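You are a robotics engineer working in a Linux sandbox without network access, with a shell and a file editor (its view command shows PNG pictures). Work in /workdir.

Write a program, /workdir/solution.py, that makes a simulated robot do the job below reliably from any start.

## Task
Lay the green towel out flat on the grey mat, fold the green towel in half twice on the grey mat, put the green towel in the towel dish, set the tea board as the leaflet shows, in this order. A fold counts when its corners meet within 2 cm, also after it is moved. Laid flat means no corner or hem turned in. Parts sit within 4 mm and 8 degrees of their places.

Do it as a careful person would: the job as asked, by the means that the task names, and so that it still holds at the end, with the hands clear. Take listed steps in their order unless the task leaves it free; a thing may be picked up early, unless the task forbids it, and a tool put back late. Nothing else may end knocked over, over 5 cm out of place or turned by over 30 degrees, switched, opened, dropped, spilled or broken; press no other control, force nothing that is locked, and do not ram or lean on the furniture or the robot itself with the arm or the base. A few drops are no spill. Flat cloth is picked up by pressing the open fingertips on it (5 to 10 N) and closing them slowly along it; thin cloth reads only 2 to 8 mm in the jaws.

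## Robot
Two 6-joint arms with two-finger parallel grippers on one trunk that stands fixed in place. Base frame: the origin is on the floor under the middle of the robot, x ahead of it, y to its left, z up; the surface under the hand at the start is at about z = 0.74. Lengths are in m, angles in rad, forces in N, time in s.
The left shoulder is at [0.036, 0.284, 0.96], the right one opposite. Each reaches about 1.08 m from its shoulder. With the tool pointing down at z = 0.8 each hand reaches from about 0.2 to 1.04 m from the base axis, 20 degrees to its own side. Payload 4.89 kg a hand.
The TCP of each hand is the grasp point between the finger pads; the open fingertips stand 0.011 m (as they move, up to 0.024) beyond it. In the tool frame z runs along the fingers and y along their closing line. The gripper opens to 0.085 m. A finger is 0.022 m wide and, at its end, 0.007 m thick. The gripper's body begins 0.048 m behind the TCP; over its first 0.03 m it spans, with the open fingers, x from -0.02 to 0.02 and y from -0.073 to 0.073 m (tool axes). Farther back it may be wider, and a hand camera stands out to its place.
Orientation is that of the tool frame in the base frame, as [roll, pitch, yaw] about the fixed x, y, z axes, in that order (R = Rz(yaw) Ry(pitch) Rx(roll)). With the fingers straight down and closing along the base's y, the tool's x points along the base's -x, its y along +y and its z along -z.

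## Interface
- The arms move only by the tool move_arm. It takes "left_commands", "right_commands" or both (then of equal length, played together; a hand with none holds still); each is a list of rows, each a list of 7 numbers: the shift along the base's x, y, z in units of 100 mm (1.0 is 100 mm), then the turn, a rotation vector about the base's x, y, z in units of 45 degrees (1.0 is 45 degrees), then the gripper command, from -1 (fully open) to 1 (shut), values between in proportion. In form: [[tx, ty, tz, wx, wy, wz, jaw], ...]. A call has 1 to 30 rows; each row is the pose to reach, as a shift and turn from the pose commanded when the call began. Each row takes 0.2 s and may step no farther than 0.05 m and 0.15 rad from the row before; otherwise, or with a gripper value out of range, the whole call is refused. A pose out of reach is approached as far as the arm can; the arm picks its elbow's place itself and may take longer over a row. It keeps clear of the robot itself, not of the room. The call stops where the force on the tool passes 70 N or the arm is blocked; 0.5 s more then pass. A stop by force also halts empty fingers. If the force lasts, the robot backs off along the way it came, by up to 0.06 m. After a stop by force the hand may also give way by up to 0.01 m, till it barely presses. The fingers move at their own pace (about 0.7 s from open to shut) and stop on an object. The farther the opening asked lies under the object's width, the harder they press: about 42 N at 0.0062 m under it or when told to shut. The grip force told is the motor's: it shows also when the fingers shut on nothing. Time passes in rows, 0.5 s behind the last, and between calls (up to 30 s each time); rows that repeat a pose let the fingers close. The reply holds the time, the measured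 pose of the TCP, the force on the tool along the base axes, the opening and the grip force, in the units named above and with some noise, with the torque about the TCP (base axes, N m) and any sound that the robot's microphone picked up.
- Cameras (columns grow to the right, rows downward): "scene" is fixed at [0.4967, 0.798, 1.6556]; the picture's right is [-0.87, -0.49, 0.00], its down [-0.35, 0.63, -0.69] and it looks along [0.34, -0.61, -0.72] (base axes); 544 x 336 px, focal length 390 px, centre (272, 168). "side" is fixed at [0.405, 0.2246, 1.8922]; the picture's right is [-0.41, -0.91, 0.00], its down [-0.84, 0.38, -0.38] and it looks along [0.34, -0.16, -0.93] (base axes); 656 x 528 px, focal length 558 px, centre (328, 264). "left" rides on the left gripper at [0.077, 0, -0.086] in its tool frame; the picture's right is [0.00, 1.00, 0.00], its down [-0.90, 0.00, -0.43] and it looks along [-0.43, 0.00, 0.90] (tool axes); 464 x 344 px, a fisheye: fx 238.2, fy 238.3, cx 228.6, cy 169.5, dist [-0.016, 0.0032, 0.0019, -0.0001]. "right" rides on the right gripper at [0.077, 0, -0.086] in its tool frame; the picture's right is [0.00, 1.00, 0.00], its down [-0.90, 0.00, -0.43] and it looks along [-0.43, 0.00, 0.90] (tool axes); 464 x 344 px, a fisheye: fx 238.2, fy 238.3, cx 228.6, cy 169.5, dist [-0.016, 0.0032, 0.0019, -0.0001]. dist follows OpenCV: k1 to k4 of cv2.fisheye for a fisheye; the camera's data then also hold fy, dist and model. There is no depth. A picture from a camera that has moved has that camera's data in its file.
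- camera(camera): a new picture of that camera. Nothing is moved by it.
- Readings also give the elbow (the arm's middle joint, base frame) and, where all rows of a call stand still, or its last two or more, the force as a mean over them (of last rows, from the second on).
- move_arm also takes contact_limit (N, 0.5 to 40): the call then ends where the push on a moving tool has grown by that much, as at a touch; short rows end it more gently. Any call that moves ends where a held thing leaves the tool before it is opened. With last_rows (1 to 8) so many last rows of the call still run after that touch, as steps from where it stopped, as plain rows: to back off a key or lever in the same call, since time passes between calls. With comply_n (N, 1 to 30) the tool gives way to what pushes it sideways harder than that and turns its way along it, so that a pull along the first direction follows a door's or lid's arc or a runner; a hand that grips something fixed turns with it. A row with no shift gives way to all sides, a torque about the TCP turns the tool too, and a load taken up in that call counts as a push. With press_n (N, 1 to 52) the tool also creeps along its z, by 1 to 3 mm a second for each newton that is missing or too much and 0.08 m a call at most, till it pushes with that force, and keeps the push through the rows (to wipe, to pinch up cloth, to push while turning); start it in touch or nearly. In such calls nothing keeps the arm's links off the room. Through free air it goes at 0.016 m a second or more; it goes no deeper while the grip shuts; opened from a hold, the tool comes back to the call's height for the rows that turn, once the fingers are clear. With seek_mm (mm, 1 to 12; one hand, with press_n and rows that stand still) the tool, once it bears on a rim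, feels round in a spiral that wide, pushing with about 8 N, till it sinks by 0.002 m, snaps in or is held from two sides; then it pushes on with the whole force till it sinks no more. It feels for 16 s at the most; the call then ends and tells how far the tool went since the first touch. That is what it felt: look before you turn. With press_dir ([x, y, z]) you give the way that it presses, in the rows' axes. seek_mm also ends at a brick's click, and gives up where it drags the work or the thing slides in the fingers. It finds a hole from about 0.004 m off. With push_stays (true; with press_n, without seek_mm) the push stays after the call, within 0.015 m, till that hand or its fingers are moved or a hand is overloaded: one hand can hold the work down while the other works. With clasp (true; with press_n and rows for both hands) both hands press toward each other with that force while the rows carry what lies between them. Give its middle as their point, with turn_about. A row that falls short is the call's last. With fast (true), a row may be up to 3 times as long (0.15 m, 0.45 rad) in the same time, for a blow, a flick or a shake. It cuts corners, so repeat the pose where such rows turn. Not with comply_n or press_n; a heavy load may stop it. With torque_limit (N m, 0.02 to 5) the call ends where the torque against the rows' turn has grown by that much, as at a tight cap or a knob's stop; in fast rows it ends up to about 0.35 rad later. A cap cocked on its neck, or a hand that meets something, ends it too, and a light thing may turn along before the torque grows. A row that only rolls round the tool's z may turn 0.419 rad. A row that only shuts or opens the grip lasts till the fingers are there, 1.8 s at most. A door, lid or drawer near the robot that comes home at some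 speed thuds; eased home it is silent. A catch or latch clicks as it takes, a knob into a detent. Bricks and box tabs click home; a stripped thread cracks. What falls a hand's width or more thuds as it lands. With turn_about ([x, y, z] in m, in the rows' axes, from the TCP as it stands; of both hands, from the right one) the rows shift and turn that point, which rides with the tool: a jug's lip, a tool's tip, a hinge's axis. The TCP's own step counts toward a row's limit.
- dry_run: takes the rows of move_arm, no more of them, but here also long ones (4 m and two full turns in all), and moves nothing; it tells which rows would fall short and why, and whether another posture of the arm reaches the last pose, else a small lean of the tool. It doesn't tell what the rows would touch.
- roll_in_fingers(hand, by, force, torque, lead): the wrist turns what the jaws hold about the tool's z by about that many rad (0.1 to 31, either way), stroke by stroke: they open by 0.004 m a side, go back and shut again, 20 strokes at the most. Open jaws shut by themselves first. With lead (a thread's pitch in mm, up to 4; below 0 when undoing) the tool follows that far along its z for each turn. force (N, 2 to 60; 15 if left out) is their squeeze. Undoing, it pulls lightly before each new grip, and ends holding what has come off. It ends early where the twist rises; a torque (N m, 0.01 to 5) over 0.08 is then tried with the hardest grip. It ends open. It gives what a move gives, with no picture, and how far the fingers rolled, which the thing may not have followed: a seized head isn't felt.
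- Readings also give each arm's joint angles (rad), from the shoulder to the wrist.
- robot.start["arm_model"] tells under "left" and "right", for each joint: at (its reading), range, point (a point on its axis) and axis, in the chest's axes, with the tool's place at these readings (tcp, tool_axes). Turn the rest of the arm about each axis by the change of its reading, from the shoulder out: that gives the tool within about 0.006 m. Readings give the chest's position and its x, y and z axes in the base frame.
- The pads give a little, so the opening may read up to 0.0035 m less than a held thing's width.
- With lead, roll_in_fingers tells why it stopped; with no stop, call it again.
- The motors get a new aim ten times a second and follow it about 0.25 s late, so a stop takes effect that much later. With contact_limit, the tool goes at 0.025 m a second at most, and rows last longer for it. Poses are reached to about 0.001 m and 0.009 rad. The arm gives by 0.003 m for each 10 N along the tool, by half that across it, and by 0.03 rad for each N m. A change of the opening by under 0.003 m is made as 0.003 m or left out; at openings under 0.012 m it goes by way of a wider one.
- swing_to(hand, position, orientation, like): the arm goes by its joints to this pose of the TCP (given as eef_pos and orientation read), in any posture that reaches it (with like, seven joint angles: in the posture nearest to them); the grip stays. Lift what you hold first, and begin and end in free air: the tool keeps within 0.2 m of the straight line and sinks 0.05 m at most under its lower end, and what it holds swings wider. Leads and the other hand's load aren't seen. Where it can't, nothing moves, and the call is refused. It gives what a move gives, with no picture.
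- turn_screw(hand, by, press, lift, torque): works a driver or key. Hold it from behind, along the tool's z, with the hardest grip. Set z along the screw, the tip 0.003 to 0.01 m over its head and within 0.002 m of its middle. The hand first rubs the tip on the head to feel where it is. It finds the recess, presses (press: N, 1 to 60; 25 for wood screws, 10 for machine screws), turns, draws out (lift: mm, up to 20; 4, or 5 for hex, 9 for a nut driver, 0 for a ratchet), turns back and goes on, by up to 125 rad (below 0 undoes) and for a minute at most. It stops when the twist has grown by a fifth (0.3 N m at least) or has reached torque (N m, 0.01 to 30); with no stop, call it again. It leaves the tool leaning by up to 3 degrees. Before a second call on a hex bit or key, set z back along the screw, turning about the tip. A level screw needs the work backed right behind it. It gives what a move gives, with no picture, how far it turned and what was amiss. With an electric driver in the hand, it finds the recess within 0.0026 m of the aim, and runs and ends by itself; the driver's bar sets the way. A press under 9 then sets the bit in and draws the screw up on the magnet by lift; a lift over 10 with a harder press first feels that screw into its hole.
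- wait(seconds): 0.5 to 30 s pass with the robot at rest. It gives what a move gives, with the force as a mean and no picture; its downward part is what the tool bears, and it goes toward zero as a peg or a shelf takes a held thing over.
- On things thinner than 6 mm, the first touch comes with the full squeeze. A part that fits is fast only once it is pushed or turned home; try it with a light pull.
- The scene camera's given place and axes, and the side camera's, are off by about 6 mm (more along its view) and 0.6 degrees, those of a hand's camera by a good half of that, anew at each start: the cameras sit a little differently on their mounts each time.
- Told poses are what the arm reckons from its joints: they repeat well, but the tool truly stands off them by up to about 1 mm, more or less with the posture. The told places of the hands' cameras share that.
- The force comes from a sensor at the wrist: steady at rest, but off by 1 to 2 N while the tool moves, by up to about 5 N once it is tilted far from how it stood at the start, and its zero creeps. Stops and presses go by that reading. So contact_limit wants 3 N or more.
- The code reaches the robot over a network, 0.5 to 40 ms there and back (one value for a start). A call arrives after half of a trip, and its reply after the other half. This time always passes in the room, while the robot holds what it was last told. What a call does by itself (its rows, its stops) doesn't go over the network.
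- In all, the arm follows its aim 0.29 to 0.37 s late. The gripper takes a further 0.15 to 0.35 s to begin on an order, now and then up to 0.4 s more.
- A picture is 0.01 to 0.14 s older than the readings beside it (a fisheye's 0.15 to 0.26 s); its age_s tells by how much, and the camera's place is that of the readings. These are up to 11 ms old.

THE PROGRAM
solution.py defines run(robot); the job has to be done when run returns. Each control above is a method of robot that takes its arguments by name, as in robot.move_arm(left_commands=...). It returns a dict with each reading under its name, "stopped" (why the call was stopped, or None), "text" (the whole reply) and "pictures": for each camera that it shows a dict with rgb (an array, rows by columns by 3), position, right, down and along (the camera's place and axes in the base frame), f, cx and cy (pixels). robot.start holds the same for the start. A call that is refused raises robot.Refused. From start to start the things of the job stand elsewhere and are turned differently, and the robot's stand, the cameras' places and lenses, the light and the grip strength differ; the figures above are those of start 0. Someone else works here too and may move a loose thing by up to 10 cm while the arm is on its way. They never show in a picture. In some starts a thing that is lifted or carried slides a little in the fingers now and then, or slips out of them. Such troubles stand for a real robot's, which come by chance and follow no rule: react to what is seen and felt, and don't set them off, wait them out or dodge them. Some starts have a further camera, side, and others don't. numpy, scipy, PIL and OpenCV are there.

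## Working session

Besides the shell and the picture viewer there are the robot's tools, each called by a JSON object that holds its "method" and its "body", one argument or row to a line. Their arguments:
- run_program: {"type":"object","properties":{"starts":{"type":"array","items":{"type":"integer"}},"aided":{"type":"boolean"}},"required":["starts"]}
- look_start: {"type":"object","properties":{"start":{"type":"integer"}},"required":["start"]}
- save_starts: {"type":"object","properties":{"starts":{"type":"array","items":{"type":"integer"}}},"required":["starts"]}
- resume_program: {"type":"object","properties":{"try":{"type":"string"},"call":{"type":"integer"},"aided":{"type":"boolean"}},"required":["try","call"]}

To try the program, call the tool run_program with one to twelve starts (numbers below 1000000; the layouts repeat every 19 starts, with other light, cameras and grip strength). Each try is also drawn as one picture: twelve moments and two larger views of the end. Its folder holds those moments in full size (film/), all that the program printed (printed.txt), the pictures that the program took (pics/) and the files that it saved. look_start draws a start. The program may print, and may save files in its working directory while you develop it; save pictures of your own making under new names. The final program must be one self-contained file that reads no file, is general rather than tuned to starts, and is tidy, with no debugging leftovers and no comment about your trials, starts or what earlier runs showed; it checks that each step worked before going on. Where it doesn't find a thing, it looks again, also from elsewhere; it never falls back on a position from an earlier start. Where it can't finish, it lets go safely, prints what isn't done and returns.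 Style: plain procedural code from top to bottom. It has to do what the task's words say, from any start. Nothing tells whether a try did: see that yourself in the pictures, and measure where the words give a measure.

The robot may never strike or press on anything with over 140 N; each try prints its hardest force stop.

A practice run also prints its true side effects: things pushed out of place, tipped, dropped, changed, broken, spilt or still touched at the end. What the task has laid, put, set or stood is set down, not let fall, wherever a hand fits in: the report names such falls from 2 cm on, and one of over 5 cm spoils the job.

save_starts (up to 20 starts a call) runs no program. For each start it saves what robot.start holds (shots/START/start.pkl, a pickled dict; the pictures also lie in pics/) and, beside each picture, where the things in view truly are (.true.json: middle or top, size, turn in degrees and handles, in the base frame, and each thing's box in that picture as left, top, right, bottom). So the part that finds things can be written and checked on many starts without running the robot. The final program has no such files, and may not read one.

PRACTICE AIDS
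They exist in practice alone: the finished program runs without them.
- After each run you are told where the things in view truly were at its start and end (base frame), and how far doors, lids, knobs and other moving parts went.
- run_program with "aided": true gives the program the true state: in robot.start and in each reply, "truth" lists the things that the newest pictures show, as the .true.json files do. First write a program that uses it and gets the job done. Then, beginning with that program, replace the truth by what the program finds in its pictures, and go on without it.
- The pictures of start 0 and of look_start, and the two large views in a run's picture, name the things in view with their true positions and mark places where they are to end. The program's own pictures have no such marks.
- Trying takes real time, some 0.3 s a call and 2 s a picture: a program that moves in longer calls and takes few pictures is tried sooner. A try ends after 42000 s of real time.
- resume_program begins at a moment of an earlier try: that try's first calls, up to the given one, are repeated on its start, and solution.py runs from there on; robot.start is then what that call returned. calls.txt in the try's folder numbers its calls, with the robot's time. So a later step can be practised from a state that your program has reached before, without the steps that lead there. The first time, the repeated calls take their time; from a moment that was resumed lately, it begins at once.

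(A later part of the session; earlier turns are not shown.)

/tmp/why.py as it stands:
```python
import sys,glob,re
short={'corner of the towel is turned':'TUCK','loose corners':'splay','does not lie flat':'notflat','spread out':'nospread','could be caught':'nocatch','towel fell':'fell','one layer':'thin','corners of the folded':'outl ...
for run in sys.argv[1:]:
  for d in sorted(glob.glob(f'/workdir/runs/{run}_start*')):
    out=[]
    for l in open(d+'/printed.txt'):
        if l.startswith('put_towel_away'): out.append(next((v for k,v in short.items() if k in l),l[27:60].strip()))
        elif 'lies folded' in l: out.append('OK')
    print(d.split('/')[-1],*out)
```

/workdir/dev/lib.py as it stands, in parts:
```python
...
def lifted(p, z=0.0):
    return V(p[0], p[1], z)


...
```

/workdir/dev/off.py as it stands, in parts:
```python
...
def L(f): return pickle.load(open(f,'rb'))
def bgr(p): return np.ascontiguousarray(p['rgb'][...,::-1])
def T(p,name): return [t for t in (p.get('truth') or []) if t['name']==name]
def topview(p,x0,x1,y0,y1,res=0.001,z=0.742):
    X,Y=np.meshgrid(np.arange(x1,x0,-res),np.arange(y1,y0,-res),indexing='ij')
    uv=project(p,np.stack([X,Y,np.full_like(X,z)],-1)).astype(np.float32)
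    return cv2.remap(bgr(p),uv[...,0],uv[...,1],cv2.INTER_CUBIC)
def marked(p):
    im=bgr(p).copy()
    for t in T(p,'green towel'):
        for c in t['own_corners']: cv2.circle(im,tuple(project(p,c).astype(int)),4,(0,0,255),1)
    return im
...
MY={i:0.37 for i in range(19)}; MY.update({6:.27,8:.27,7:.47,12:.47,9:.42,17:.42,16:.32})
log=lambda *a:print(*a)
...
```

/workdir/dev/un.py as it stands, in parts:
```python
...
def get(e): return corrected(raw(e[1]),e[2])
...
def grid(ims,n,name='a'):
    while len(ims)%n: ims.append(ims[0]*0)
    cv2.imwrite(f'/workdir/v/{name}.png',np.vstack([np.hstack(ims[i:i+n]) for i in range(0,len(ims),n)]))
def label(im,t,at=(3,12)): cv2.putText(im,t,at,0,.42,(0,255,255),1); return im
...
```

```bash
cd /workdir && cat /tmp/l3.py; cat /tmp/lay.py; ls; ls runs 2>/dev/null | tail -30
```

```text
import sys,glob,re,ast,numpy as np
rows=[]
for run in sys.argv[1:]:
  for d in sorted(glob.glob(f'/workdir/runs/{run}_start*')):
    cur=None
    for l in open(d+'/log.txt'):
        m=re.match(r'\s+towel (\w+) open \S+ own (\[\[.*\]\])',l)
        if m:
            o=np.array(ast.literal_eval(m[2]))*1000
            if m[1]=='one': cur={'s':run+':'+d.split('start')[1],'w':None}; rows.append(cur)
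            if m[1] in('walk','smooth'): flatc=o; cur=None
            if cur is not None: cur.setdefault(m[1],o); cur['flat']=flatc
        if cur and l.startswith('RESULT') and not cur['w']: cur['w']=[float(x)*1000 for x in re.findall(r'[\d.]+',l)]
out=[]
for c in rows:
    if 'two' not in c or np.ptp(c['two'],axis=0).max()>45: continue
    f=c['flat']; i=lambda v:int(np.argmax(f@v)); I2,I1,T,B=i([-1,1,0]),i([-1,-1,0]),i([1,1,0]),i([1,-1,0])
    g=lambda n,a,b,k:(c[n][a]-c[n][b])[k] if n in c else np.nan
    r=[c['s'],*c['w']]
    for a,b,s in((B,I1,1),(T,I2,-1)): r+=[s*g('one',a,b,1),s*g('staggered',a,b,1),s*g('lifted',a,b,1),g('hung',a,b,2),g('two',a,b,0),g('dish',a,b,0)]
    for a,b in((B,I1),(T,I2)): r+=[g('staggered',a,b,0),g('hung',a,b,1),g('two',a,b,1),g('dish',a,b,1)]
    out.append(r+[g('two',I2,I1,1),g('dish',I2,I1,1)])
P=lambda r,f:print('%-8s'%r[0],*[f%v+' |'*(k in(1,7,13,17,21)) for k,v in enumerate(r[1:])])
print('          wl  wr | short B: one stg lft hng two dsh | T | side B: stg hng two dsh | T | I2')
for r in sorted(out,key=lambda r:r[7]): P([r[0],r[1]*10,r[2]*10]+r[3:],'%3.0f')
A=np.array([r[1:] for r in out]); P(['mean',*np.nanmean(A,0)],'%3.0f'); P(['sd',*np.nanstd(A,0)],'%3.0f')
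import sys,glob,re,ast,numpy as np
rows=[]
for run in sys.argv[1:]:
  for d in sorted(glob.glob(f'/workdir/runs/{run}_start*')):
    st={}; last=''
    for l in list(open(d+'/log.txt'))+['TROUBLE']:
        m=re.match(r'\s+towel (\w+) open (\S+) own (\[.*\]\]) top (\S+)',l)
        if m:
            last=m[1]; o=np.array(ast.literal_eval(m[3])); st.setdefault(last+'0',o); st[last]=o
        if l.startswith('RESULT') and last in('stood','cornermat','two'): st['p2' if last=='stood' else 'p3']=ast.literal_eval(l[7:]).get('l',0)*1000
        if l.startswith('TROUBLE'):
            if 'two' in st and np.ptp(st['two'][:,0])<.08:
                a=st['stood']; o=np.argsort(a[:,1]); z=st['two0'][:,2]; r=sorted(o[:2],key=lambda i:z[i]); l=sorted(o[2:],key=lambda i:z[i])
                o=r+l if z[r].mean()<z[l].mean() else l+r
                def f(n):
                    if n not in st: return ''
                    q=st[n][o]; ref=q[1:3].mean(0); D=np.linalg.norm(q[:,None]-q,axis=-1)*1000
                    return '| all %2.0f low3 %2.0f '%(D.max(),D[:3,:3].max())+' '.join('%3.0f,%3.0f'%tuple((c-ref)[:2]*1000) for c in q[[0,2,3]])
                rows.append((st['p2'],'%.1f %s %s %.1f %s'%(st['p2'],d[-12:].replace('start',''),f('two0'),st.get('p3',0),f('dish0'))))
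            st={}
for r in sorted(rows): print(r[1])
__pycache__
all.sh
dev
lg.sh
mk.sh
montage.py
pics
runs
rv.sh
shots
solution.py
start0
tl.sh
v
079_start130
079_start131
080_start133
080_start134
080_start135
080_start136
080_start137
080_start138
080_start139
080_start140
080_start141
080_start142
080_start143
080_start144
081_start133
082_start133
083_start137
084_start137
085_start107
085_start114
085_start128
085_start133
085_start135
085_start136
085_start137
085_start138
085_start140
085_start141
085_start143
085_start144
```

```bash
cd /workdir && ls runs | cut -c1-3 | sort | uniq -c | tail -25 | tr '\n' ' '; echo; python3 /tmp/l3.py 062 068 069 070 071 072 073 074 075 076 077 078 079 2>/dev/null
```

```text
     10 060      10 061      11 062       6 063       4 064       3 065       6 066      12 067      12 068       1 070       1 071       1 072       1 073       1 074      12 075       1 076       1 077      12 078      12 079      12 080       1 081       1 082       1 083       1 084      12 085 
          wl  wr | short B: one stg lft hng two dsh | T | side B: stg hng two dsh | T | I2
062:4     19  24 | -27 -27 -20 -14 -22 -10 |  11  11  13  18  14   7 |  -4 -13 -15  -7 |   1  -1   6  24 |  10 -20
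075:81    28  28 |   4   8   9  -8  -7 -12 |  -2   5   3  -3  -5  -2 |  -5 -39 -34 -24 | -11 -15 -13 -10 | -14 -18
079:117   19  29 |   5   8   7   0   1   5 |  -5  -1  -0  -1  -4   6 | -14 -40 -33 -29 |  -1 -18  -9   1 |   2  -3
062:16    23  23 |   2   6   9   3   2   1 |  -3  -0  -0   0   0   3 |  -6 -14 -11 -14 |  -2  -6  -4  -5 |  -3  -6
068:65    32  20 |   7  10   9   3   2  73 |  -5  -2  -4   0  -2  -9 |  -2 -14 -11 -45 |  -7  -9  -7  -2 |  -5   6
068:58    43  29 |   6  10   9   8   4   8 |  -4  -0  -1   7   4  13 |  -6  -2   1   2 |   0  11   8  11 |   5   0
078:109   44  23 |   3   4   3   4   4   5 |  -0   2   1   3   2   6 |  -7 -15 -14 -12 |  -1  -6  -7  -3 |   1  -2
078:108   36  23 |   2   5   3   3   5   2 |  -4  -0   2   3  -2  -1 |  -6 -11  -5   0 |   0 -19 -14 -12 |   0  -2
079:118   32  27 |   0   4   2   3   6   5 |  -2   2   3   7   2   2 |  -6  -6   0   3 |  -4 -13 -11  -7 |   9   8
079:119   39  28 |  -1   3   2   3   6   5 |   1   4   2   5   0   0 |  -2  -9  -6   0 |  -3 -14 -10 -10 |  -3  -4
079:120   48  67 |   2   4   3   8   6   6 |  -1   2  -0   5   3   4 |  -7  -1   2   2 |  -1  -3   0   2 |  12   8
078:111   30  65 |   2   5   6   9   7   5 |  -2  -0  -2   3   0   1 |  -5 -18  -4  -1 |  -6  -1  -1  -1 |  -7 -15
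079:126   44  36 |   1   4   2   5   7   5 |  -0   4   4   7   3   4 |  -7  -4  -1   3 |  -7  -4  -4  -2 |   4   1
079:128   32  24 |   4   8   7   7   7 nan |  -0   1  -0   4   2 nan |  -2 -17 -12 nan |  -9 -14 -14 nan |  -1 nan
079:128   48  19 |   5   8   7  11   7   6 |  -2   3  -0  -1   0   3 |   0 -10  -6  -2 |  -1  -5  -4  -3 |  -5 -15
062:3     32  23 |   5   7   5   7   8  19 |  -4  -0  -0   4   2   3 |  -3 -20 -17 -21 |  -5 -10 -10 -11 |  -1  -1
068:59    27  20 |  -1   0   1   2   8   6 |   3   7   7   7   5   2 |  -9 -13  -4   5 |  -3 -16 -15 -11 |  -1   2
068:61    47  29 |   2   5   4   8   8   1 |  -2   1   2   7   4 -22 |  -5  -6   0 -10 |  -1   3   2  -4 |  -5  -3
068:66    43  19 |   5  10   9  11   8  84 |  -0  -0  -0   5   3  -2 |  -2  -6  -3 -92 | -10   0   0   2 |  -3  -1
075:78    36  32 |   2   7   3   2   8   4 |  -1   3   1   4  -1   1 |  -2  -8  -3   3 |  -3 -16 -13 -13 |   1  -2
075:79    35  20 |  15  18  17  20   8   8 |  -3   1   2   6   4   5 | -19 -26 -12  -4 |  -1  -1  -2   2 |  -6 -13
079:128   29  19 |   2   5   7   9   8  13 |  -6  -6  -6   0  -3  -1 |  -7 -24 -20  -2 |   8  -4  -2   1 | -12 -18
079:128   32  24 |   4   7   6  10   8 nan |  -2  -3  -2   4  -1 nan |  -6 -24 -20 nan |   3  -7  -4 nan | -16 nan
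062:12    36  27 |   2   6   7   8   9   1 |  -4  -0  -0   7   1   1 |  -3   4   4   3 |  -4   3   1  -2 |  11   7
078:102   32  29 |   1   6   6   7   9   5 |  -6  -1  -1   1   0   1 |   4  -1   2   5 |  -6 -10  -9  -7 |  10   9
078:110   27  19 |   1   4   3   8   9   8 |  -1   2   2   7   2   3 |  -3 -13  -8  -4 |  -2  -6  -9  -2 |  -2  -7
079:122   27  25 |  10  10   9   8   9   8 |  -2   3  -1  12   4   5 |  -4 -13  -4   0 |  -9  -1  -1   1 |  -4  -5
079:131   36  24 |   2   6   6   6   9   7 |  -2   2  -0   7   4   0 |  -3   0   4   9 |   0  -2   2   2 |   2   6
062:7     32  24 |   4   8   8   9  10  13 |  -5  -2  -1   8   3   9 |  -4  -2  -1   5 |  -9  -1   0   1 |   5   1
068:62    36  33 |   3   7   7  11  10   5 |  -4  -1  -1   6   2  -3 |   0  -7  -1  -2 |  -5   2   1   6 |  -8  -7
068:67    41  19 |   4   8   4   6  10   5 |  -3   1   4   5   4  10 |  -1  -3   2  11 |  -2 -10  -7   4 |   0   9
079:116   32  29 |   4   9   5   6  10   5 |  -4  -0   2   5   2   1 |  -2  -7  -2   3 |  -5 -17 -15 -10 |   0  -2
079:118   40  21 |   4   7   8  13  10  11 |  -0   4   5   8   5   4 |  -1  -2   0   3 |  -3   5   2   1 |   5   3
079:130   32  75 |   2   5   6   7  10   6 |  -3  -2  -1   5   1  -1 |  -3 -15  -9   0 | -11 -10 -10  -5 |  -2  -4
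062:6     28  24 |   1   5   5   7  11   9 |  -0   3   7  13   6   2 |  -4  -4  -2   1 |  -1  -7  -3   3 |   1   1
075:86    32  24 |   1   6   4   8  11   7 |  -0   4   5   7   3   1 |  -3  -2   0   3 |  -3 -16 -17 -12 |  -1  -2
078:103   43  19 |   3   6   5  11  11   8 |  -2  -0  -2   5   2   7 |  -3  -2  -1   5 |  -6  -4  -1   0 |   1  -1
078:107   33  30 |   2   4   7   8  11   5 |   5  10   8  15   9  10 |  -8  -4  -3   2 |  -9  -4  -9  -7 |  11   3
079:130   41  20 |   5  10   9  10  11  10 |  -4  -0  -0   5   1   3 |  -2  -1   0   5 |  -7  -2  -4  -3 |   3   2
075:80    36  19 |   7  12   9  12  12  12 |  -6  -2   2   2   4   4 |  -5   0   1   4 |  -1  11   8   6 |   6  -8
078:99    36  33 |   5   9   8  11  12  11 |  -3  -0  -0   7   3   3 |  -2  -7  -1  11 |  -4  -4  -2  -1 |  -7  -8
079:115   36  32 |  -1   3   2   9  12   5 |  -0   2   5   6   1   0 |  -5  -1   0   7 |  -3 -12 -10  -6 |   0   1
068:74    38  26 |   2   7   6  12  13   4 |  -2  -0  -0   6   2   1 |  -4 -17  -8  -9 |  -5  -3  -4  -4 |  -3  -3
078:104   32  32 |   3   7   9  11  13  11 |  -4  -0  -0  13   8   9 |   5  -5   4   9 |  -3  -1   2   1 |  -5 -14
078:112   41  36 |   2   6   6  14  14  13 |  -5  -1  -2   9   6   5 |  -5   0   4   6 |  -3  14  13   7 |  -2  -8
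078:113   31  19 |  15  15  15  15  14  13 |  -5  -2  -3   3   1   0 |  -8 -23 -15 -10 |  -7 -12 -11  -8 |  -1   1
079:114   28  20 |   0   3   3   9  14   9 |   1   5   6   6   3   2 |  -8  -5  -2   5 |  -4 -15 -13  -8 |  -1  -4
079:114   32  28 |  -1   5   3   8  14 nan |  -0   3   4   4   0 nan |  -7  -4  -1 nan |  -8 -19 -17 nan |  -1 nan
079:118   40  27 |   2   6   7  14  14  10 |  -1  -0   1   9   5   4 |  -2  -7  -2   4 |  -8  -6  -2  -1 |  -6  -9
075:82    29  77 |   2   4   2   8  15   8 |  -3   2   6  19   8   8 |  -1  -6   3   4 |  -3  -7   1   1 |   0  -3
078:106   29  29 |   3   5   6  13  15  10 |  -4  -0   1  10   6   7 |  -2   5   6   7 |  -2  11   8   7 |  -6  -9
079:118   27  23 |   4   7   8  19  20 nan |  -3  -1   1  14  12 nan |  -1   5   8 nan |  -6  14  10 nan |  -3 nan
mean       3   3 |   3   6   6   8   8  10 |  -2   1   1   6   3   2 |  -4  -9  -5  -3 |  -4  -5  -4  -2 |  -1  -3
sd         1   1 |   5   6   5   6   6  15 |   3   3   3   4   4   5 |   4  10   9  17 |   4   8   7   7 |   6   7
```

```bash
cd /workdir && cat > /tmp/b1.py <<'E'
import sys,glob,re,ast,numpy as np
rows=[]
for run in sys.argv[1:]:
  for d in sorted(glob.glob(f'/workdir/runs/{run}_start*')):
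    bare=None; n=0; k=''
    for l in open(d+'/log.txt'):
        m=re.match(r'\s+hem end (\S+) slope (\S+) bare (\S+) contrast (\S+)',l)
        if m: bare=float(m[3])*1000; n+=1; sl=float(m[2])
        m=re.search(r'towel stood.* (k\d+)',l)
        if m: k=m[1]
        if l.startswith('   share') : sh=l.split()[2:5]
        if l.startswith('TROUBLE'): bare=None; n=0
        if l.startswith('RESULT') and bare is not None:
            w=ast.literal_eval(l[7:]); rows.append((w['l']*1000,bare,n,sl,run+':'+d.split('start')[1],k,sh)); bare=None; n=0
rows.sort()
for r in rows: print('%.1f bare %.1f n%d sl %.2f %s %s'%r[:6],*r[6])
A=np.array([r[:2] for r in rows]); print(np.corrcoef(A.T)[0,1])
E
python3 /tmp/b1.py 078 079 080 085 | pr -2 -t -w 150; cat /tmp/v.py; cat dev/off.py
```

```text
exec(open('/workdir/dev/un.py').read())
ims=[]
for f in sorted(glob.glob(f'/workdir/runs/{sys.argv[1]}*/k*{sys.argv[2]}.pkl')):
    p=L(f); im=marked(p); ims.append(label(np.clip(255*(im/255.)**.7,0,255).astype(np.uint8),os.path.basename(f)[:-4]))
grid(ims,int(sys.argv[3]))
import sys, pickle, glob, json
sys.path.insert(0,'/workdir'); sys.path.insert(0,'/workdir/dev')
from lib import *
from montage import montage
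class FR: pass
def load_start(i):
    r=FR(); r.start=pickle.load(open(f'/workdir/shots/{i}/start.pkl','rb')); begin(r); return r.start
def tri(obs):
    A=np.zeros((3,3)); b=np.zeros(3)
    for pic,uv in obs:
        d=rays(pic,uv); M=np.eye(3)-np.outer(d,d); A+=M; b+=M@pic['position']
    return np.linalg.solve(A,b)
def L(f): return pickle.load(open(f,'rb'))
def bgr(p): return np.ascontiguousarray(p['rgb'][...,::-1])
def T(p,name): return [t for t in (p.get('truth') or []) if t['name']==name]
def topview(p,x0,x1,y0,y1,res=0.001,z=0.742):
    X,Y=np.meshgrid(np.arange(x1,x0,-res),np.arange(y1,y0,-res),indexing='ij')
    uv=project(p,np.stack([X,Y,np.full_like(X,z)],-1)).astype(np.float32)
    return cv2.remap(bgr(p),uv[...,0],uv[...,1],cv2.INTER_CUBIC)
def marked(p):
    im=bgr(p).copy()
    for t in T(p,'green towel'):
        for c in t['own_corners']: cv2.circle(im,tuple(project(p,c).astype(int)),4,(0,0,255),1)
    return im
def top(p,my,res=0.001):
    q=dict(p); q['rgb']=marked(p)[...,::-1]
    return topview(q,0.56,1.08,my-0.26,my+0.26,res)
MY={i:0.37 for i in range(19)}; MY.update({6:.27,8:.27,7:.47,12:.47,9:.42,17:.42,16:.32})
log=lambda *a:print(*a)
exec(open('/workdir/dev/see.py').read())
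def show(p,my,res=0.0014,half=0.28,z=0.742,cx=0.81):
    """top view (x up, y left) with outline, vertices (yellow) and true corners (red)"""
    im=topview(p,cx-half,cx+half,my-half,my+half,res,z)
    px=lambda q:(int(round((my+half-q[1])/res)),int(round((cx+half-q[0])/res)))
    try:
        rim=outline(p,(cx,my),z)
        for v in vertices(rim):
            cv2.circle(im,px(v['p']),2,(0,255,255),-1); cv2.putText(im,'%d'%np.degrees(v['angle']),px(v['p']+[.005,-.005,0]),0,0.35,(0,255,255),1)
        cv2.putText(im,'%.3f'%(cv2.contourArea(rim.astype(np.float32))/0.09),(3,im.shape[0]-6),0,0.5,(255,255,255),1)
    except Exception as e: print(e)
    for t in T(p,'green towel'):
        for c in t['own_corners']: cv2.circle(im,px(c),4,(0,0,255) if c[2]<0.752 else (255,0,255),1)
    return im
def crop(p,size=300):
    im=marked(p); t=T(p,'green towel')
    if t:
        uv=project(p,np.array(t[0]['own_corners'])); c=(uv.min(0)+uv.max(0))/2; h=max(60,(uv.max(0)-uv.min(0)).max()*0.7); k=size/2/h
        im=cv2.warpAffine(im,np.array([[k,0,size/2-c[0]*k],[0,k,size/2-c[1]*k]]),(size,size),flags=cv2.INTER_CUBIC)
    return im
def K(run,s,name): return [L(f) for f in sorted(glob.glob(f'/workdir/runs/{run}_start{s}/k*{name}.pkl'))]Traceback (most recent call last):
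  File "/tmp/b1.py", line 6, in <module>
    for l in open(d+'/log.txt'):
             ~~~~^^^^^^^^^^^^^^
FileNotFoundError: [Errno 2] No such file or directory: '/workdir/runs/080_start133/log.txt'
```

```bash
cd /workdir && python3 /tmp/b1.py 078 079 085 | pr -2 -t -w 150; cat dev/un.py
```

```text
1.9 bare 5.2 n3 sl -0.02 085:107 k37 -0.46 F8.0 rise0.0			   3.2 bare 5.5 n3 sl -0.00 079:128 k287 -0.44 F5.7 rise0.0
1.9 bare 6.1 n3 sl -0.01 078:107 k39 -0.15 F9.2 rise0.0			   3.2 bare 5.8 n4 sl -0.01 079:114 k101 -0.48 F7.5 rise-1.3
1.9 bare 10.6 n3 sl 0.03 079:117 k64 -0.54 F6.0 rise0.0			   3.2 bare 6.4 n4 sl -0.01 079:118 k180 -0.29 F7.0 rise0.0
2.0 bare 3.7 n3 sl -0.01 085:140 k40 0.20 F8.1 rise0.0			   3.2 bare 6.4 n4 sl 0.01 078:102 k37 -0.44 F5.1 rise0.2
2.4 bare 3.4 n3 sl -0.01 079:131 k36 0.13 F9.9 rise0.0			   3.2 bare 7.0 n3 sl -0.00 079:130 k35 0.06 F9.5 rise0.0
2.4 bare 4.6 n3 sl -0.00 079:128 k161 0.42 F6.9 rise0.4			   3.2 bare 7.3 n3 sl -0.01 079:128 k36 -0.17 F5.5 rise-0.5
2.4 bare 4.9 n3 sl -0.01 079:114 k286 0.21 F6.2 rise0.0			   3.3 bare 5.2 n3 sl -0.01 078:107 k76 -0.49 F8.8 rise0.0
2.4 bare 6.4 n3 sl -0.00 079:114 k193 0.20 F6.1 rise0.0			   3.6 bare 4.6 n4 sl -0.01 079:115 k36 -0.03 F6.8 rise0.0
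2.5 bare 4.9 n4 sl -0.00 085:144 k36 0.17 F11.4 rise0.0			   3.6 bare 4.9 n4 sl -0.00 079:131 k75 0.46 F7.3 rise0.4
2.7 bare 3.4 n3 sl -0.02 079:118 k81 0.20 F7.5 rise-1.2			   3.6 bare 5.2 n3 sl -0.00 078:99 k36 -0.28 F10.1 rise0.0
2.7 bare 4.3 n3 sl -0.00 078:110 k36 -0.11 F6.0 rise0.0			   3.6 bare 5.5 n3 sl -0.00 078:108 k67 -0.54 F7.2 rise-0.9
2.7 bare 5.2 n3 sl -0.01 079:122 k35 -0.18 F10.6 rise0.0		   3.9 bare 4.0 n3 sl -0.01 079:119 k40 -0.38 F7.7 rise0.0
2.8 bare 4.6 n4 sl 0.01 079:114 k37 -0.35 F5.3 rise0.0			   4.0 bare 4.3 n4 sl -0.00 079:118 k124 -0.03 F6.2 rise0.0
2.9 bare 3.7 n3 sl -0.01 085:128 k36 0.08 F7.1 rise0.4			   4.0 bare 5.8 n3 sl -0.00 079:118 k35 0.43 F8.5 rise0.0
2.9 bare 3.7 n4 sl -0.00 078:106 k36 -0.55 F10.5 rise0.0		   4.1 bare 4.3 n3 sl 0.01 078:112 k35 0.19 F6.2 rise0.0
2.9 bare 5.2 n3 sl -0.00 085:138 k41 -0.50 F7.4 rise-0.6		   4.1 bare 6.1 n3 sl -0.01 079:130 k81 0.27 F9.3 rise0.0
2.9 bare 6.1 n3 sl -0.01 085:136 k54 0.46 F8.9 rise-1.2			   4.1 bare 6.4 n3 sl -0.00 085:137 k37 -0.64 F6.2 rise-0.2
2.9 bare 7.0 n3 sl 0.01 079:128 k237 -0.14 F5.1 rise0.6			   4.3 bare 7.3 n3 sl -0.00 078:103 k37 -0.48 F7.4 rise0.0
3.0 bare 4.3 n3 sl -0.01 085:135 k37 -0.26 F9.3 rise0.0			   4.4 bare 5.5 n3 sl -0.02 079:126 k36 0.26 F6.6 rise-1.3
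3.0 bare 5.5 n3 sl 0.01 078:111 k35 0.23 F5.4 rise0.5			   4.4 bare 7.3 n3 sl -0.01 078:109 k36 0.19 F6.2 rise0.0
3.1 bare 7.6 n3 sl -0.00 078:113 k35 0.43 F8.8 rise0.3			   4.8 bare 5.2 n3 sl -0.00 079:120 k36 -0.09 F5.7 rise-0.6
3.2 bare 4.3 n4 sl -0.00 078:104 k36 0.18 F6.8 rise0.0			   4.8 bare 5.5 n4 sl 0.01 079:128 k101 -0.50 F6.0 rise0.6
3.2 bare 4.9 n4 sl -0.00 079:116 k36 -0.45 F7.0 rise0.0			   0.04176590757325754
"""Loads an unaided try's pictures, calibrates, names them and splits them into attempts."""
exec(open('/workdir/dev/off.py').read())
import re, os
log=lambda *a:None
def raw(f):
    p=json.load(open(f[:-4]+'.json')); p['rgb']=cv2.imread(f)[...,::-1].copy(); p['position']=np.array(p['position']); return p
def load(run,s):
    d=f'/workdir/runs/{run}_start{s}'; my=MY[s%19]
    fs=sorted(glob.glob(d+'/pics/*.png'),key=lambda f:int(os.path.basename(f).split('_')[0])); fs=[f for f in fs if '/000_' not in f]
    if not os.path.exists(d+'/fix.pk'):
        P=[raw(f) for f in fs[:8]]; l,m,y=calibrate(P[:5],V(.81,my,0),0.0,.05); pickle.dump({'left':l,'right':calibrate(P[5:],m,y,.002)[0]},open(d+'/fix.pk','wb'))
    fix=L(d+'/fix.pk'); A=[]; prev=''
    for f in fs[8:]:
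        j=json.load(open(f[:-4]+'.json')); x,y,z=j['position']; al=j['along']; h='left' if 'left' in f else 'right'
        if abs(al[2])<0.3: n='hang'
        elif h=='left' and abs(x-.617)<.012 and abs(al[2]+.855)<.015: n='survey'
        elif h=='left' and z<.83: n='margin'
        elif h=='left' and al[2]<-.99: n='hem'
        elif h=='left' and z<.87: n='cornerdish' if prev in('dish','cornerdish') else 'cornermat'
        elif h=='left' and prev=='hem' and abs(z-1.08)<.02: n='dishlook'
        elif h=='left' and prev=='cornermat' and z<1.02: n='dish'
        else: n='heap'
        if n=='heap' and prev!='heap': A.append([])
        A[-1].append((n,f,fix[h])); prev=n
    return A
def get(e): return corrected(raw(e[1]),e[2])
def tile(e,my,W=190):
    p=get(e); n=e[0]
    if n=='survey': im=topview(p,.54,1.0,my-.26,my+.2,.0012)
    elif n=='dish': im=topview(p,.745,1.025,my-.483,my-.203,.0009,.752)
    else: im=bgr(p)[:,60:404]
    return cv2.resize(np.clip(255*(im/255.)**.7,0,255).astype(np.uint8),(W,W),interpolation=cv2.INTER_AREA)
def grid(ims,n,name='a'):
    while len(ims)%n: ims.append(ims[0]*0)
    cv2.imwrite(f'/workdir/v/{name}.png',np.vstack([np.hstack(ims[i:i+n]) for i in range(0,len(ims),n)]))
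def label(im,t,at=(3,12)): cv2.putText(im,t,at,0,.42,(0,255,255),1); return im
def call(e):
    d=os.path.dirname(os.path.dirname(e[1])); fs=sorted([f for f in glob.glob(d+'/pics/*.png') if '/000_' not in f],key=lambda f:int(os.path.basename(f).split('_')[0]))
    return [int(l.split()[0]) for l in open(d+'/calls.txt') if 'camera' in l][fs.index(e[1])]
```

```bash
cd /workdir && rm -f v/a.png && cat > /tmp/b2.py <<'E'
exec(open('/workdir/dev/un.py').read())
ims=[]
for a in sys.argv[1:]:
    run,s,k=a.split(':'); k=int(k)
    for j in (k,k+1):
        f=glob.glob(f'/workdir/runs/{run}_start{s}/k{j:03d}_*.pkl')[0]
        p=L(f); im=bgr(p)[110:290,130:330]; im=cv2.resize(im,None,fx=1.9,fy=1.9,interpolation=cv2.INTER_CUBIC)
        ims.append(label(np.clip(255*(im/255.)**.6,0,255).astype(np.uint8),a+' '+f.split('_')[-1][:-4]))
grid(ims,4)
E
python3 /tmp/b2.py 079:131:36 079:120:36 079:122:35 079:126:36 079:116:36 078:109:36
```

```text
(no output)
```

View /workdir/v/a.png

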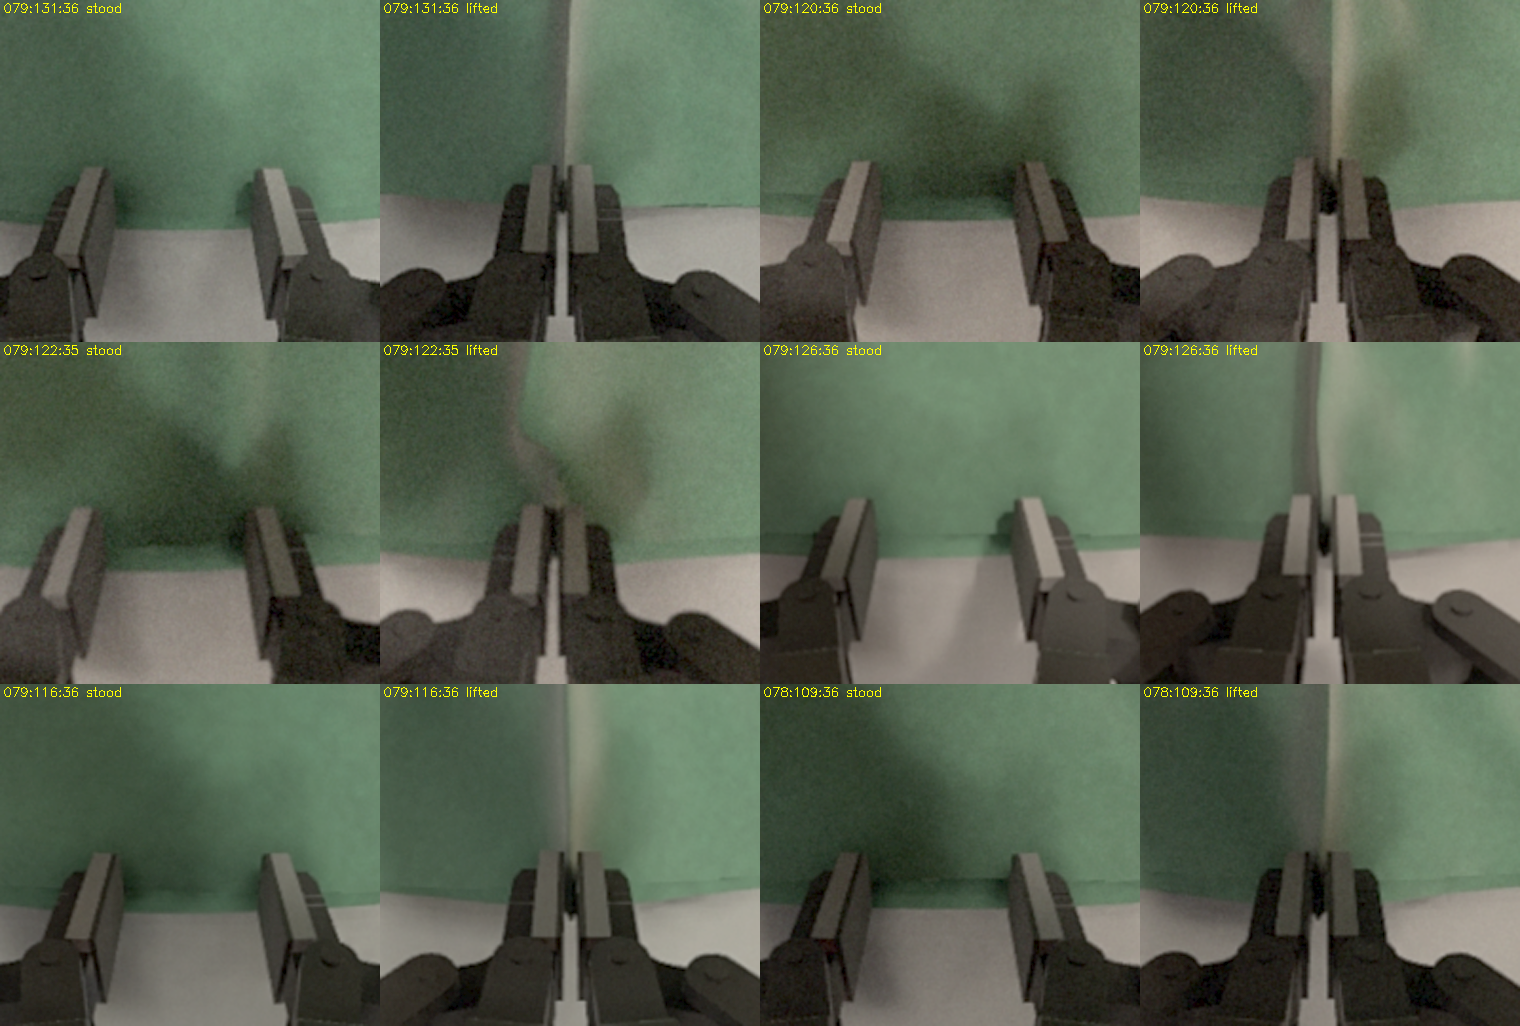

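```bash
cd /workdir && cat > /tmp/h1.py <<'E'
exec(open('/workdir/dev/un.py').read())
out=[]
for run in sys.argv[1:]:
  for d in sorted(glob.glob(f'/workdir/runs/{run}_start*')):
    fs=sorted(glob.glob(d+'/k*.pkl')); nm=[f.split('_')[-1][:-4] for f in fs]
    W={}
    for l in open(d+'/log.txt'):
        if l.startswith('RESULT'): w=[float(x)*1000 for x in re.findall(r'[\d.]+',l)]
        m=re.search(r'towel lifted.* k(\d+)',l)
        if m: W[int(m[1])]=w
    for i in range(len(fs)):
        if nm[i]=='hung' and nm[i-1]=='lifted':
            j=max(k for k in range(i) if nm[k]=='staggered')
            try: a,h,pl=[np.array(T(L(fs[k]),'green towel')[0]['own_corners']) for k in (j,i,i+1)]
            except Exception: continue
            if np.ptp(h,axis=0)[1:].max()>.06: continue
            f=np.array(T(L(fs[max(k for k in range(i) if nm[k] in('walk','smooth'))]),'green towel')[0]['own_corners'])
            o=[int(np.argmax(f@v)) for v in ([1,-1,0],[-1,-1,0],[-1,1,0],[1,1,0])]
            p,R=L(fs[i])['tcp']['left']; tip=p+.024*R[:,2]-.011*R[:,0]
            q=(h[o]-tip)*1000; w=W.get(int(fs[i-1].split('/k')[-1][:3]),[0,0])+[0]
            out.append((w[0],w[1],run+':'+d.split('start')[1],q))
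for w,wr,s,q in sorted(out,key=lambda r:r[0]): print('%.1f %.1f %-8s'%(w,wr,s),*[n+' '+' '.join('%4.0f'%v for v in q[:,k]) for k,n in enumerate((' x',' |y',' |z'))])
Q=np.array([r[3] for r in out]); print(Q.mean(0).T.round(),Q.std(0).T.round())
E
python3 /tmp/h1.py 068 075 078 079
```

```text
1.9 2.9 079:117   x   10    9   -7   -2  |y  -39    1    3  -15  |z -142 -142 -142 -143
2.4 2.4 079:114   x   27   21    3  -19  |y   -3    6  -10  -20  |z  -95 -138 -143 -142
2.7 2.0 068:59    x   21   25   14    4  |y  -11    2    0  -16  |z -138 -140 -141 -134
2.7 1.9 078:110   x   23    8    2  -15  |y   -8    5   -3   -9  |z -135 -143 -142 -135
2.7 2.3 079:118   x   24   16    6   -7  |y  -10  -15  -24  -10  |z -133 -152 -152 -138
2.7 2.5 079:122   x   14   12   -1  -14  |y   -9    4   -0   -1  |z -132 -140 -143 -131
2.8 2.8 075:81    x   23    5    8  -12  |y  -29   10  -10  -25  |z -148 -140 -146 -149
2.8 2.0 079:114   x   21   19    6   -5  |y   -4    1    1  -14  |z -133 -142 -142 -136
2.9 7.7 075:82    x    5    6   -4  -42  |y    7   13   10    3  |z -133 -141 -142 -123
2.9 2.9 078:106   x   23   20   15    6  |y  -13  -18  -25  -14  |z -136 -149 -148 -138
2.9 1.9 079:128   x   32    2   -9  -19  |y  -20    4   -4   -8  |z -133 -142 -137 -137
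3.0 6.5 078:111   x   45   28   20    1  |y  -10    8    4    3  |z -129 -138 -139 -136
3.1 1.9 078:113   x   19   20    7   -2  |y  -19    4   -1  -13  |z -128 -143 -142 -139
3.2 2.0 068:65    x   23    2    1   -3  |y  -18   -4   -6  -15  |z -139 -142 -143 -143
3.2 2.4 075:86    x   18   17    1   -7  |y   -1    1    2  -14  |z -136 -144 -144 -137
3.2 2.9 078:102   x   16   15    6  -13  |y  -13  -12   -3  -13  |z -136 -143 -142 -141
3.2 3.2 078:104   x   20    9  -18  -29  |y  -14   -9  -17  -18  |z -136 -147 -144 -131
3.2 2.8 079:114   x   16   16    7    0  |y   -3    1   -1  -20  |z -133 -141 -141 -137
3.2 2.9 079:116   x   22   15   12   -7  |y   -6    1    0  -17  |z -139 -145 -144 -139
3.2 2.7 079:118   x   12   14   -4  -17  |y  -14   -8   -2  -15  |z -138 -141 -140 -133
3.2 2.4 079:128   x   23   22   12   -1  |y  -16    1   -1  -15  |z -135 -142 -142 -138
3.2 2.4 079:128   x   19   13   -9  -18  |y  -18    6   -5  -12  |z -133 -143 -138 -134
3.2 7.5 079:130   x   28   20   -7  -12  |y   -3   12   11    1  |z -133 -140 -142 -137
3.3 3.0 078:107   x    9    3    1  -31  |y  -20  -16   -9  -13  |z -137 -145 -142 -127
3.5 2.0 075:79    x   32   14   14   -6  |y  -22    4   -4   -5  |z -123 -143 -141 -135
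3.6 3.3 068:62    x   34   18   17   -2  |y  -12   -5  -11   -9  |z -137 -148 -147 -141
3.6 3.2 075:78    x   14   12    0   -1  |y   -8    0   -2  -18  |z -139 -141 -142 -138
3.6 1.9 075:80    x   14   11    7   -3  |y  -22  -22  -21  -10  |z -134 -146 -141 -139
3.6 2.3 078:108   x   20   12   -9  -15  |y   -6    5    0  -19  |z -139 -142 -142 -139
3.6 3.3 078:99    x   32   21   13    2  |y  -13   -6  -11  -15  |z -135 -146 -145 -138
3.6 3.2 079:115   x   21   18   16  -13  |y   -3   -2   -4  -16  |z -136 -145 -143 -137
3.6 2.4 079:131   x   13    5    4   -3  |y  -27  -27  -19  -21  |z -137 -143 -145 -138
3.8 2.6 068:74    x   19   16   15    6  |y  -20   -3   -7  -10  |z -135 -147 -146 -140
3.9 2.8 079:119   x   24   18    2   -4  |y   -7    2   -2  -16  |z -140 -143 -142 -137
4.0 2.7 079:118   x   30   20    8   -4  |y  -13   -6   -8  -14  |z -134 -148 -148 -139
4.0 2.1 079:118   x   14   11   15   -1  |y  -22  -20  -14   -9  |z -133 -146 -148 -140
4.1 1.9 068:67    x   16   17   11   -6  |y   -7   -4   -4  -14  |z -140 -146 -145 -140
4.1 3.6 078:112   x   13   14   12    3  |y  -23  -23  -26  -12  |z -137 -151 -150 -141
4.1 2.0 079:130   x   21   17   10   -3  |y   -9   -8   -7   -9  |z -133 -143 -144 -139
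4.3 2.9 068:58    x   27   18   16    7  |y  -27  -25  -21  -10  |z -135 -143 -145 -138
4.3 1.9 068:66    x   26   19    7   -6  |y  -17  -11  -20  -20  |z -132 -143 -145 -140
4.3 1.9 078:103   x   25   22   17   10  |y   -6   -4   -8  -12  |z -133 -144 -143 -138
4.4 2.3 078:109   x   23   14    6    5  |y  -16   -1  -11  -17  |z -138 -142 -142 -139
4.4 3.6 079:126   x   13    9    8  -10  |y  -11   -7   -3   -7  |z -138 -143 -143 -136
4.7 2.9 068:61    x   33   18    7   -0  |y  -14   -8   -7   -4  |z -137 -145 -147 -140
4.8 6.7 079:120   x   16    9   10    2  |y   -8   -7    2   -1  |z -136 -144 -144 -139
4.8 1.9 079:128   x   25   22  -10   -7  |y   -8    2   -7  -12  |z -131 -142 -138 -139
[[  21.   15.    5.   -7.]
 [ -13.   -4.   -6.  -12.]
 [-135. -144. -143. -138.]] [[ 8.  6.  9. 10.]
 [ 8. 10.  9.  6.]
 [ 7.  3.  3.  4.]]
```

```bash
cd /workdir && python3 /tmp/why.py 075 078 079 085 | tail -70; cat /tmp/seq.py; cat dev/att.py
```

```text
075_start76 nobare notflat nobare nobare nobare nobare
075_start77 fell
075_start78 OK
075_start79 OK
075_start80 pinch1 notflat
075_start81
075_start82 OK
075_start83 nobare outline notflat nobare outline an arm fell short
075_start85 offmat lost lost lost lost lost
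075_start86 OK
075_start88 an arm fell short
075_start92 outline outline outline notflat nospread outline
078_start102 OK
078_start103
078_start104 OK
078_start106 OK
078_start107 outline OK
078_start108 nospread OK
078_start109 OK
078_start110 OK
078_start111 OK
078_start112 OK
078_start113 OK
078_start99 OK
079_start114 splay splay notflat fell outline notflat nospread splay
079_start115 OK
079_start116 OK
079_start117 notflat OK
079_start118 dish splay dish OK
079_start119 OK
079_start120 OK
079_start122 OK
079_start126 OK
079_start128 splay nospread splay outline both nocatch splay splay
079_start130 dish OK
079_start131 outline OK
085_start107 thin
085_start114 notflat
085_start128 OK
085_start133 nospread
085_start135 OK
085_start136 OK
085_start137 OK
085_start138 OK
085_start140 thin
085_start141 nospread
085_start143 slip
085_start144 thin
"""seq.py RUN N STARTS -- names: all pictures of these names, N to a row"""
exec(open('/workdir/dev/un.py').read())
i=sys.argv.index('--'); N=int(sys.argv[2]); W=1560//N; ims=[]
for s in sys.argv[3:i]:
    my=MY[int(s)%19]; row=[]
    for f in sorted(glob.glob(f'/workdir/runs/{sys.argv[1]}_start{s}/k*.pkl')):
        n=f[:-4].split('_')[-1]
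        if n not in sys.argv[i+1:]: continue
        p=L(f); q=dict(p); q['rgb']=marked(p)[...,::-1]
        if n in('triangle','spread','walk','smooth'): im=topview(q,.52,1.0,my-.27,my+.21,.0016)
        elif n in('one','staggered','two'): im=topview(q,.53,.91,my-.23,my+.15,.0012)
        elif n=='dish': im=topview(q,.745,1.025,my-.483,my-.203,.0009,.752)
        elif n in('hang','missed'): im=crop(p)
        else: im=marked(p)[:,60:404]
        row.append(label(cv2.resize(np.clip(255*(im/255.)**.75,0,255).astype(np.uint8),(W,W),interpolation=cv2.INTER_AREA),s+' '+n))
    ims+=row+[row[0]*0]*(-len(row)%N)
grid(ims,N)
"""att.py RUN START:ATTEMPT ... -- names : one row per attempt, last picture of each name (name^ = first)"""
exec(open('/workdir/dev/off.py').read())
import re
def attempts(run,s):
    out=[[]]; prev=False
    for l in open(f'/workdir/runs/{run}_start{s}/log.txt'):
        m=re.search(r' k(\d+)$',l)
        if m: out[-1].append(int(m[1]))
        if l.startswith('TROUBLE') and out[-1]: out.append([])
    fs={int(re.search(r'/k(\d+)_',f)[1]):f for f in glob.glob(f'/workdir/runs/{run}_start{s}/k*.pkl')}
    return [[fs[k] for k in a] for a in out]
if __name__=='__main__':
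    run=sys.argv[1]; i=sys.argv.index('--'); rows=[]; W=int(min(300,1560/(len(sys.argv)-i-1)))
    for sa in sys.argv[2:i]:
        s,a=map(int,sa.split(':')); fs=attempts(run,s)[a-1]; row=[]; my=MY[s%19]
        for n in sys.argv[i+1:]:
            c=[f for f in fs if f.endswith('_'+n.rstrip('^')+'.pkl')]
            if not c: row.append(np.zeros((W,W,3),np.uint8)); continue
            p=L(c[0 if n[-1]=='^' else -1]); q=dict(p); q['rgb']=marked(p)[...,::-1]; n=n.rstrip('^')
            if n in('triangle','spread','walk','one','staggered','two'): im=topview(q,.52,1.0,my-.27,my+.21,.0016)
            elif n=='dish': im=topview(q,.745,1.025,my-.483,my-.203,.0009,.752)
            elif n in('hang','missed'): im=crop(p)
            else: im=marked(p)[:,60:404]
            row.append(cv2.resize(np.clip(255*(im/255.)**.75,0,255).astype(np.uint8),(W,W),interpolation=cv2.INTER_AREA))
        r=np.hstack(row); cv2.putText(r,sa,(3,15),0,.5,(0,255,255),1); rows.append(r)
    cv2.imwrite('/workdir/v/a.png',np.vstack(rows))
```

```bash
cd /workdir && rm -f v/a.png && cat > /tmp/s1.py <<'E'
exec(open('/workdir/dev/un.py').read())
ims=[]
for run in sys.argv[1:]:
  for d in sorted(glob.glob(f'/workdir/runs/{run}_start*')):
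    s=int(d.split('start')[1]); my=MY[s%19]
    for j,f in enumerate(sorted(glob.glob(d+'/k*spread.pkl'))):
        p=L(f); q=dict(p); q['rgb']=marked(p)[...,::-1]
        im=topview(q,.5,.88,my-.26,my+.2,.0024)
        ims.append(label(np.clip(255*(im/255.)**.7,0,255).astype(np.uint8)[:158,:191].copy(),f'{run[1:]}:{s}.{j}'))
grid(ims,8)
E
python3 /tmp/s1.py 078 079 085
```

```text
(no output)
```

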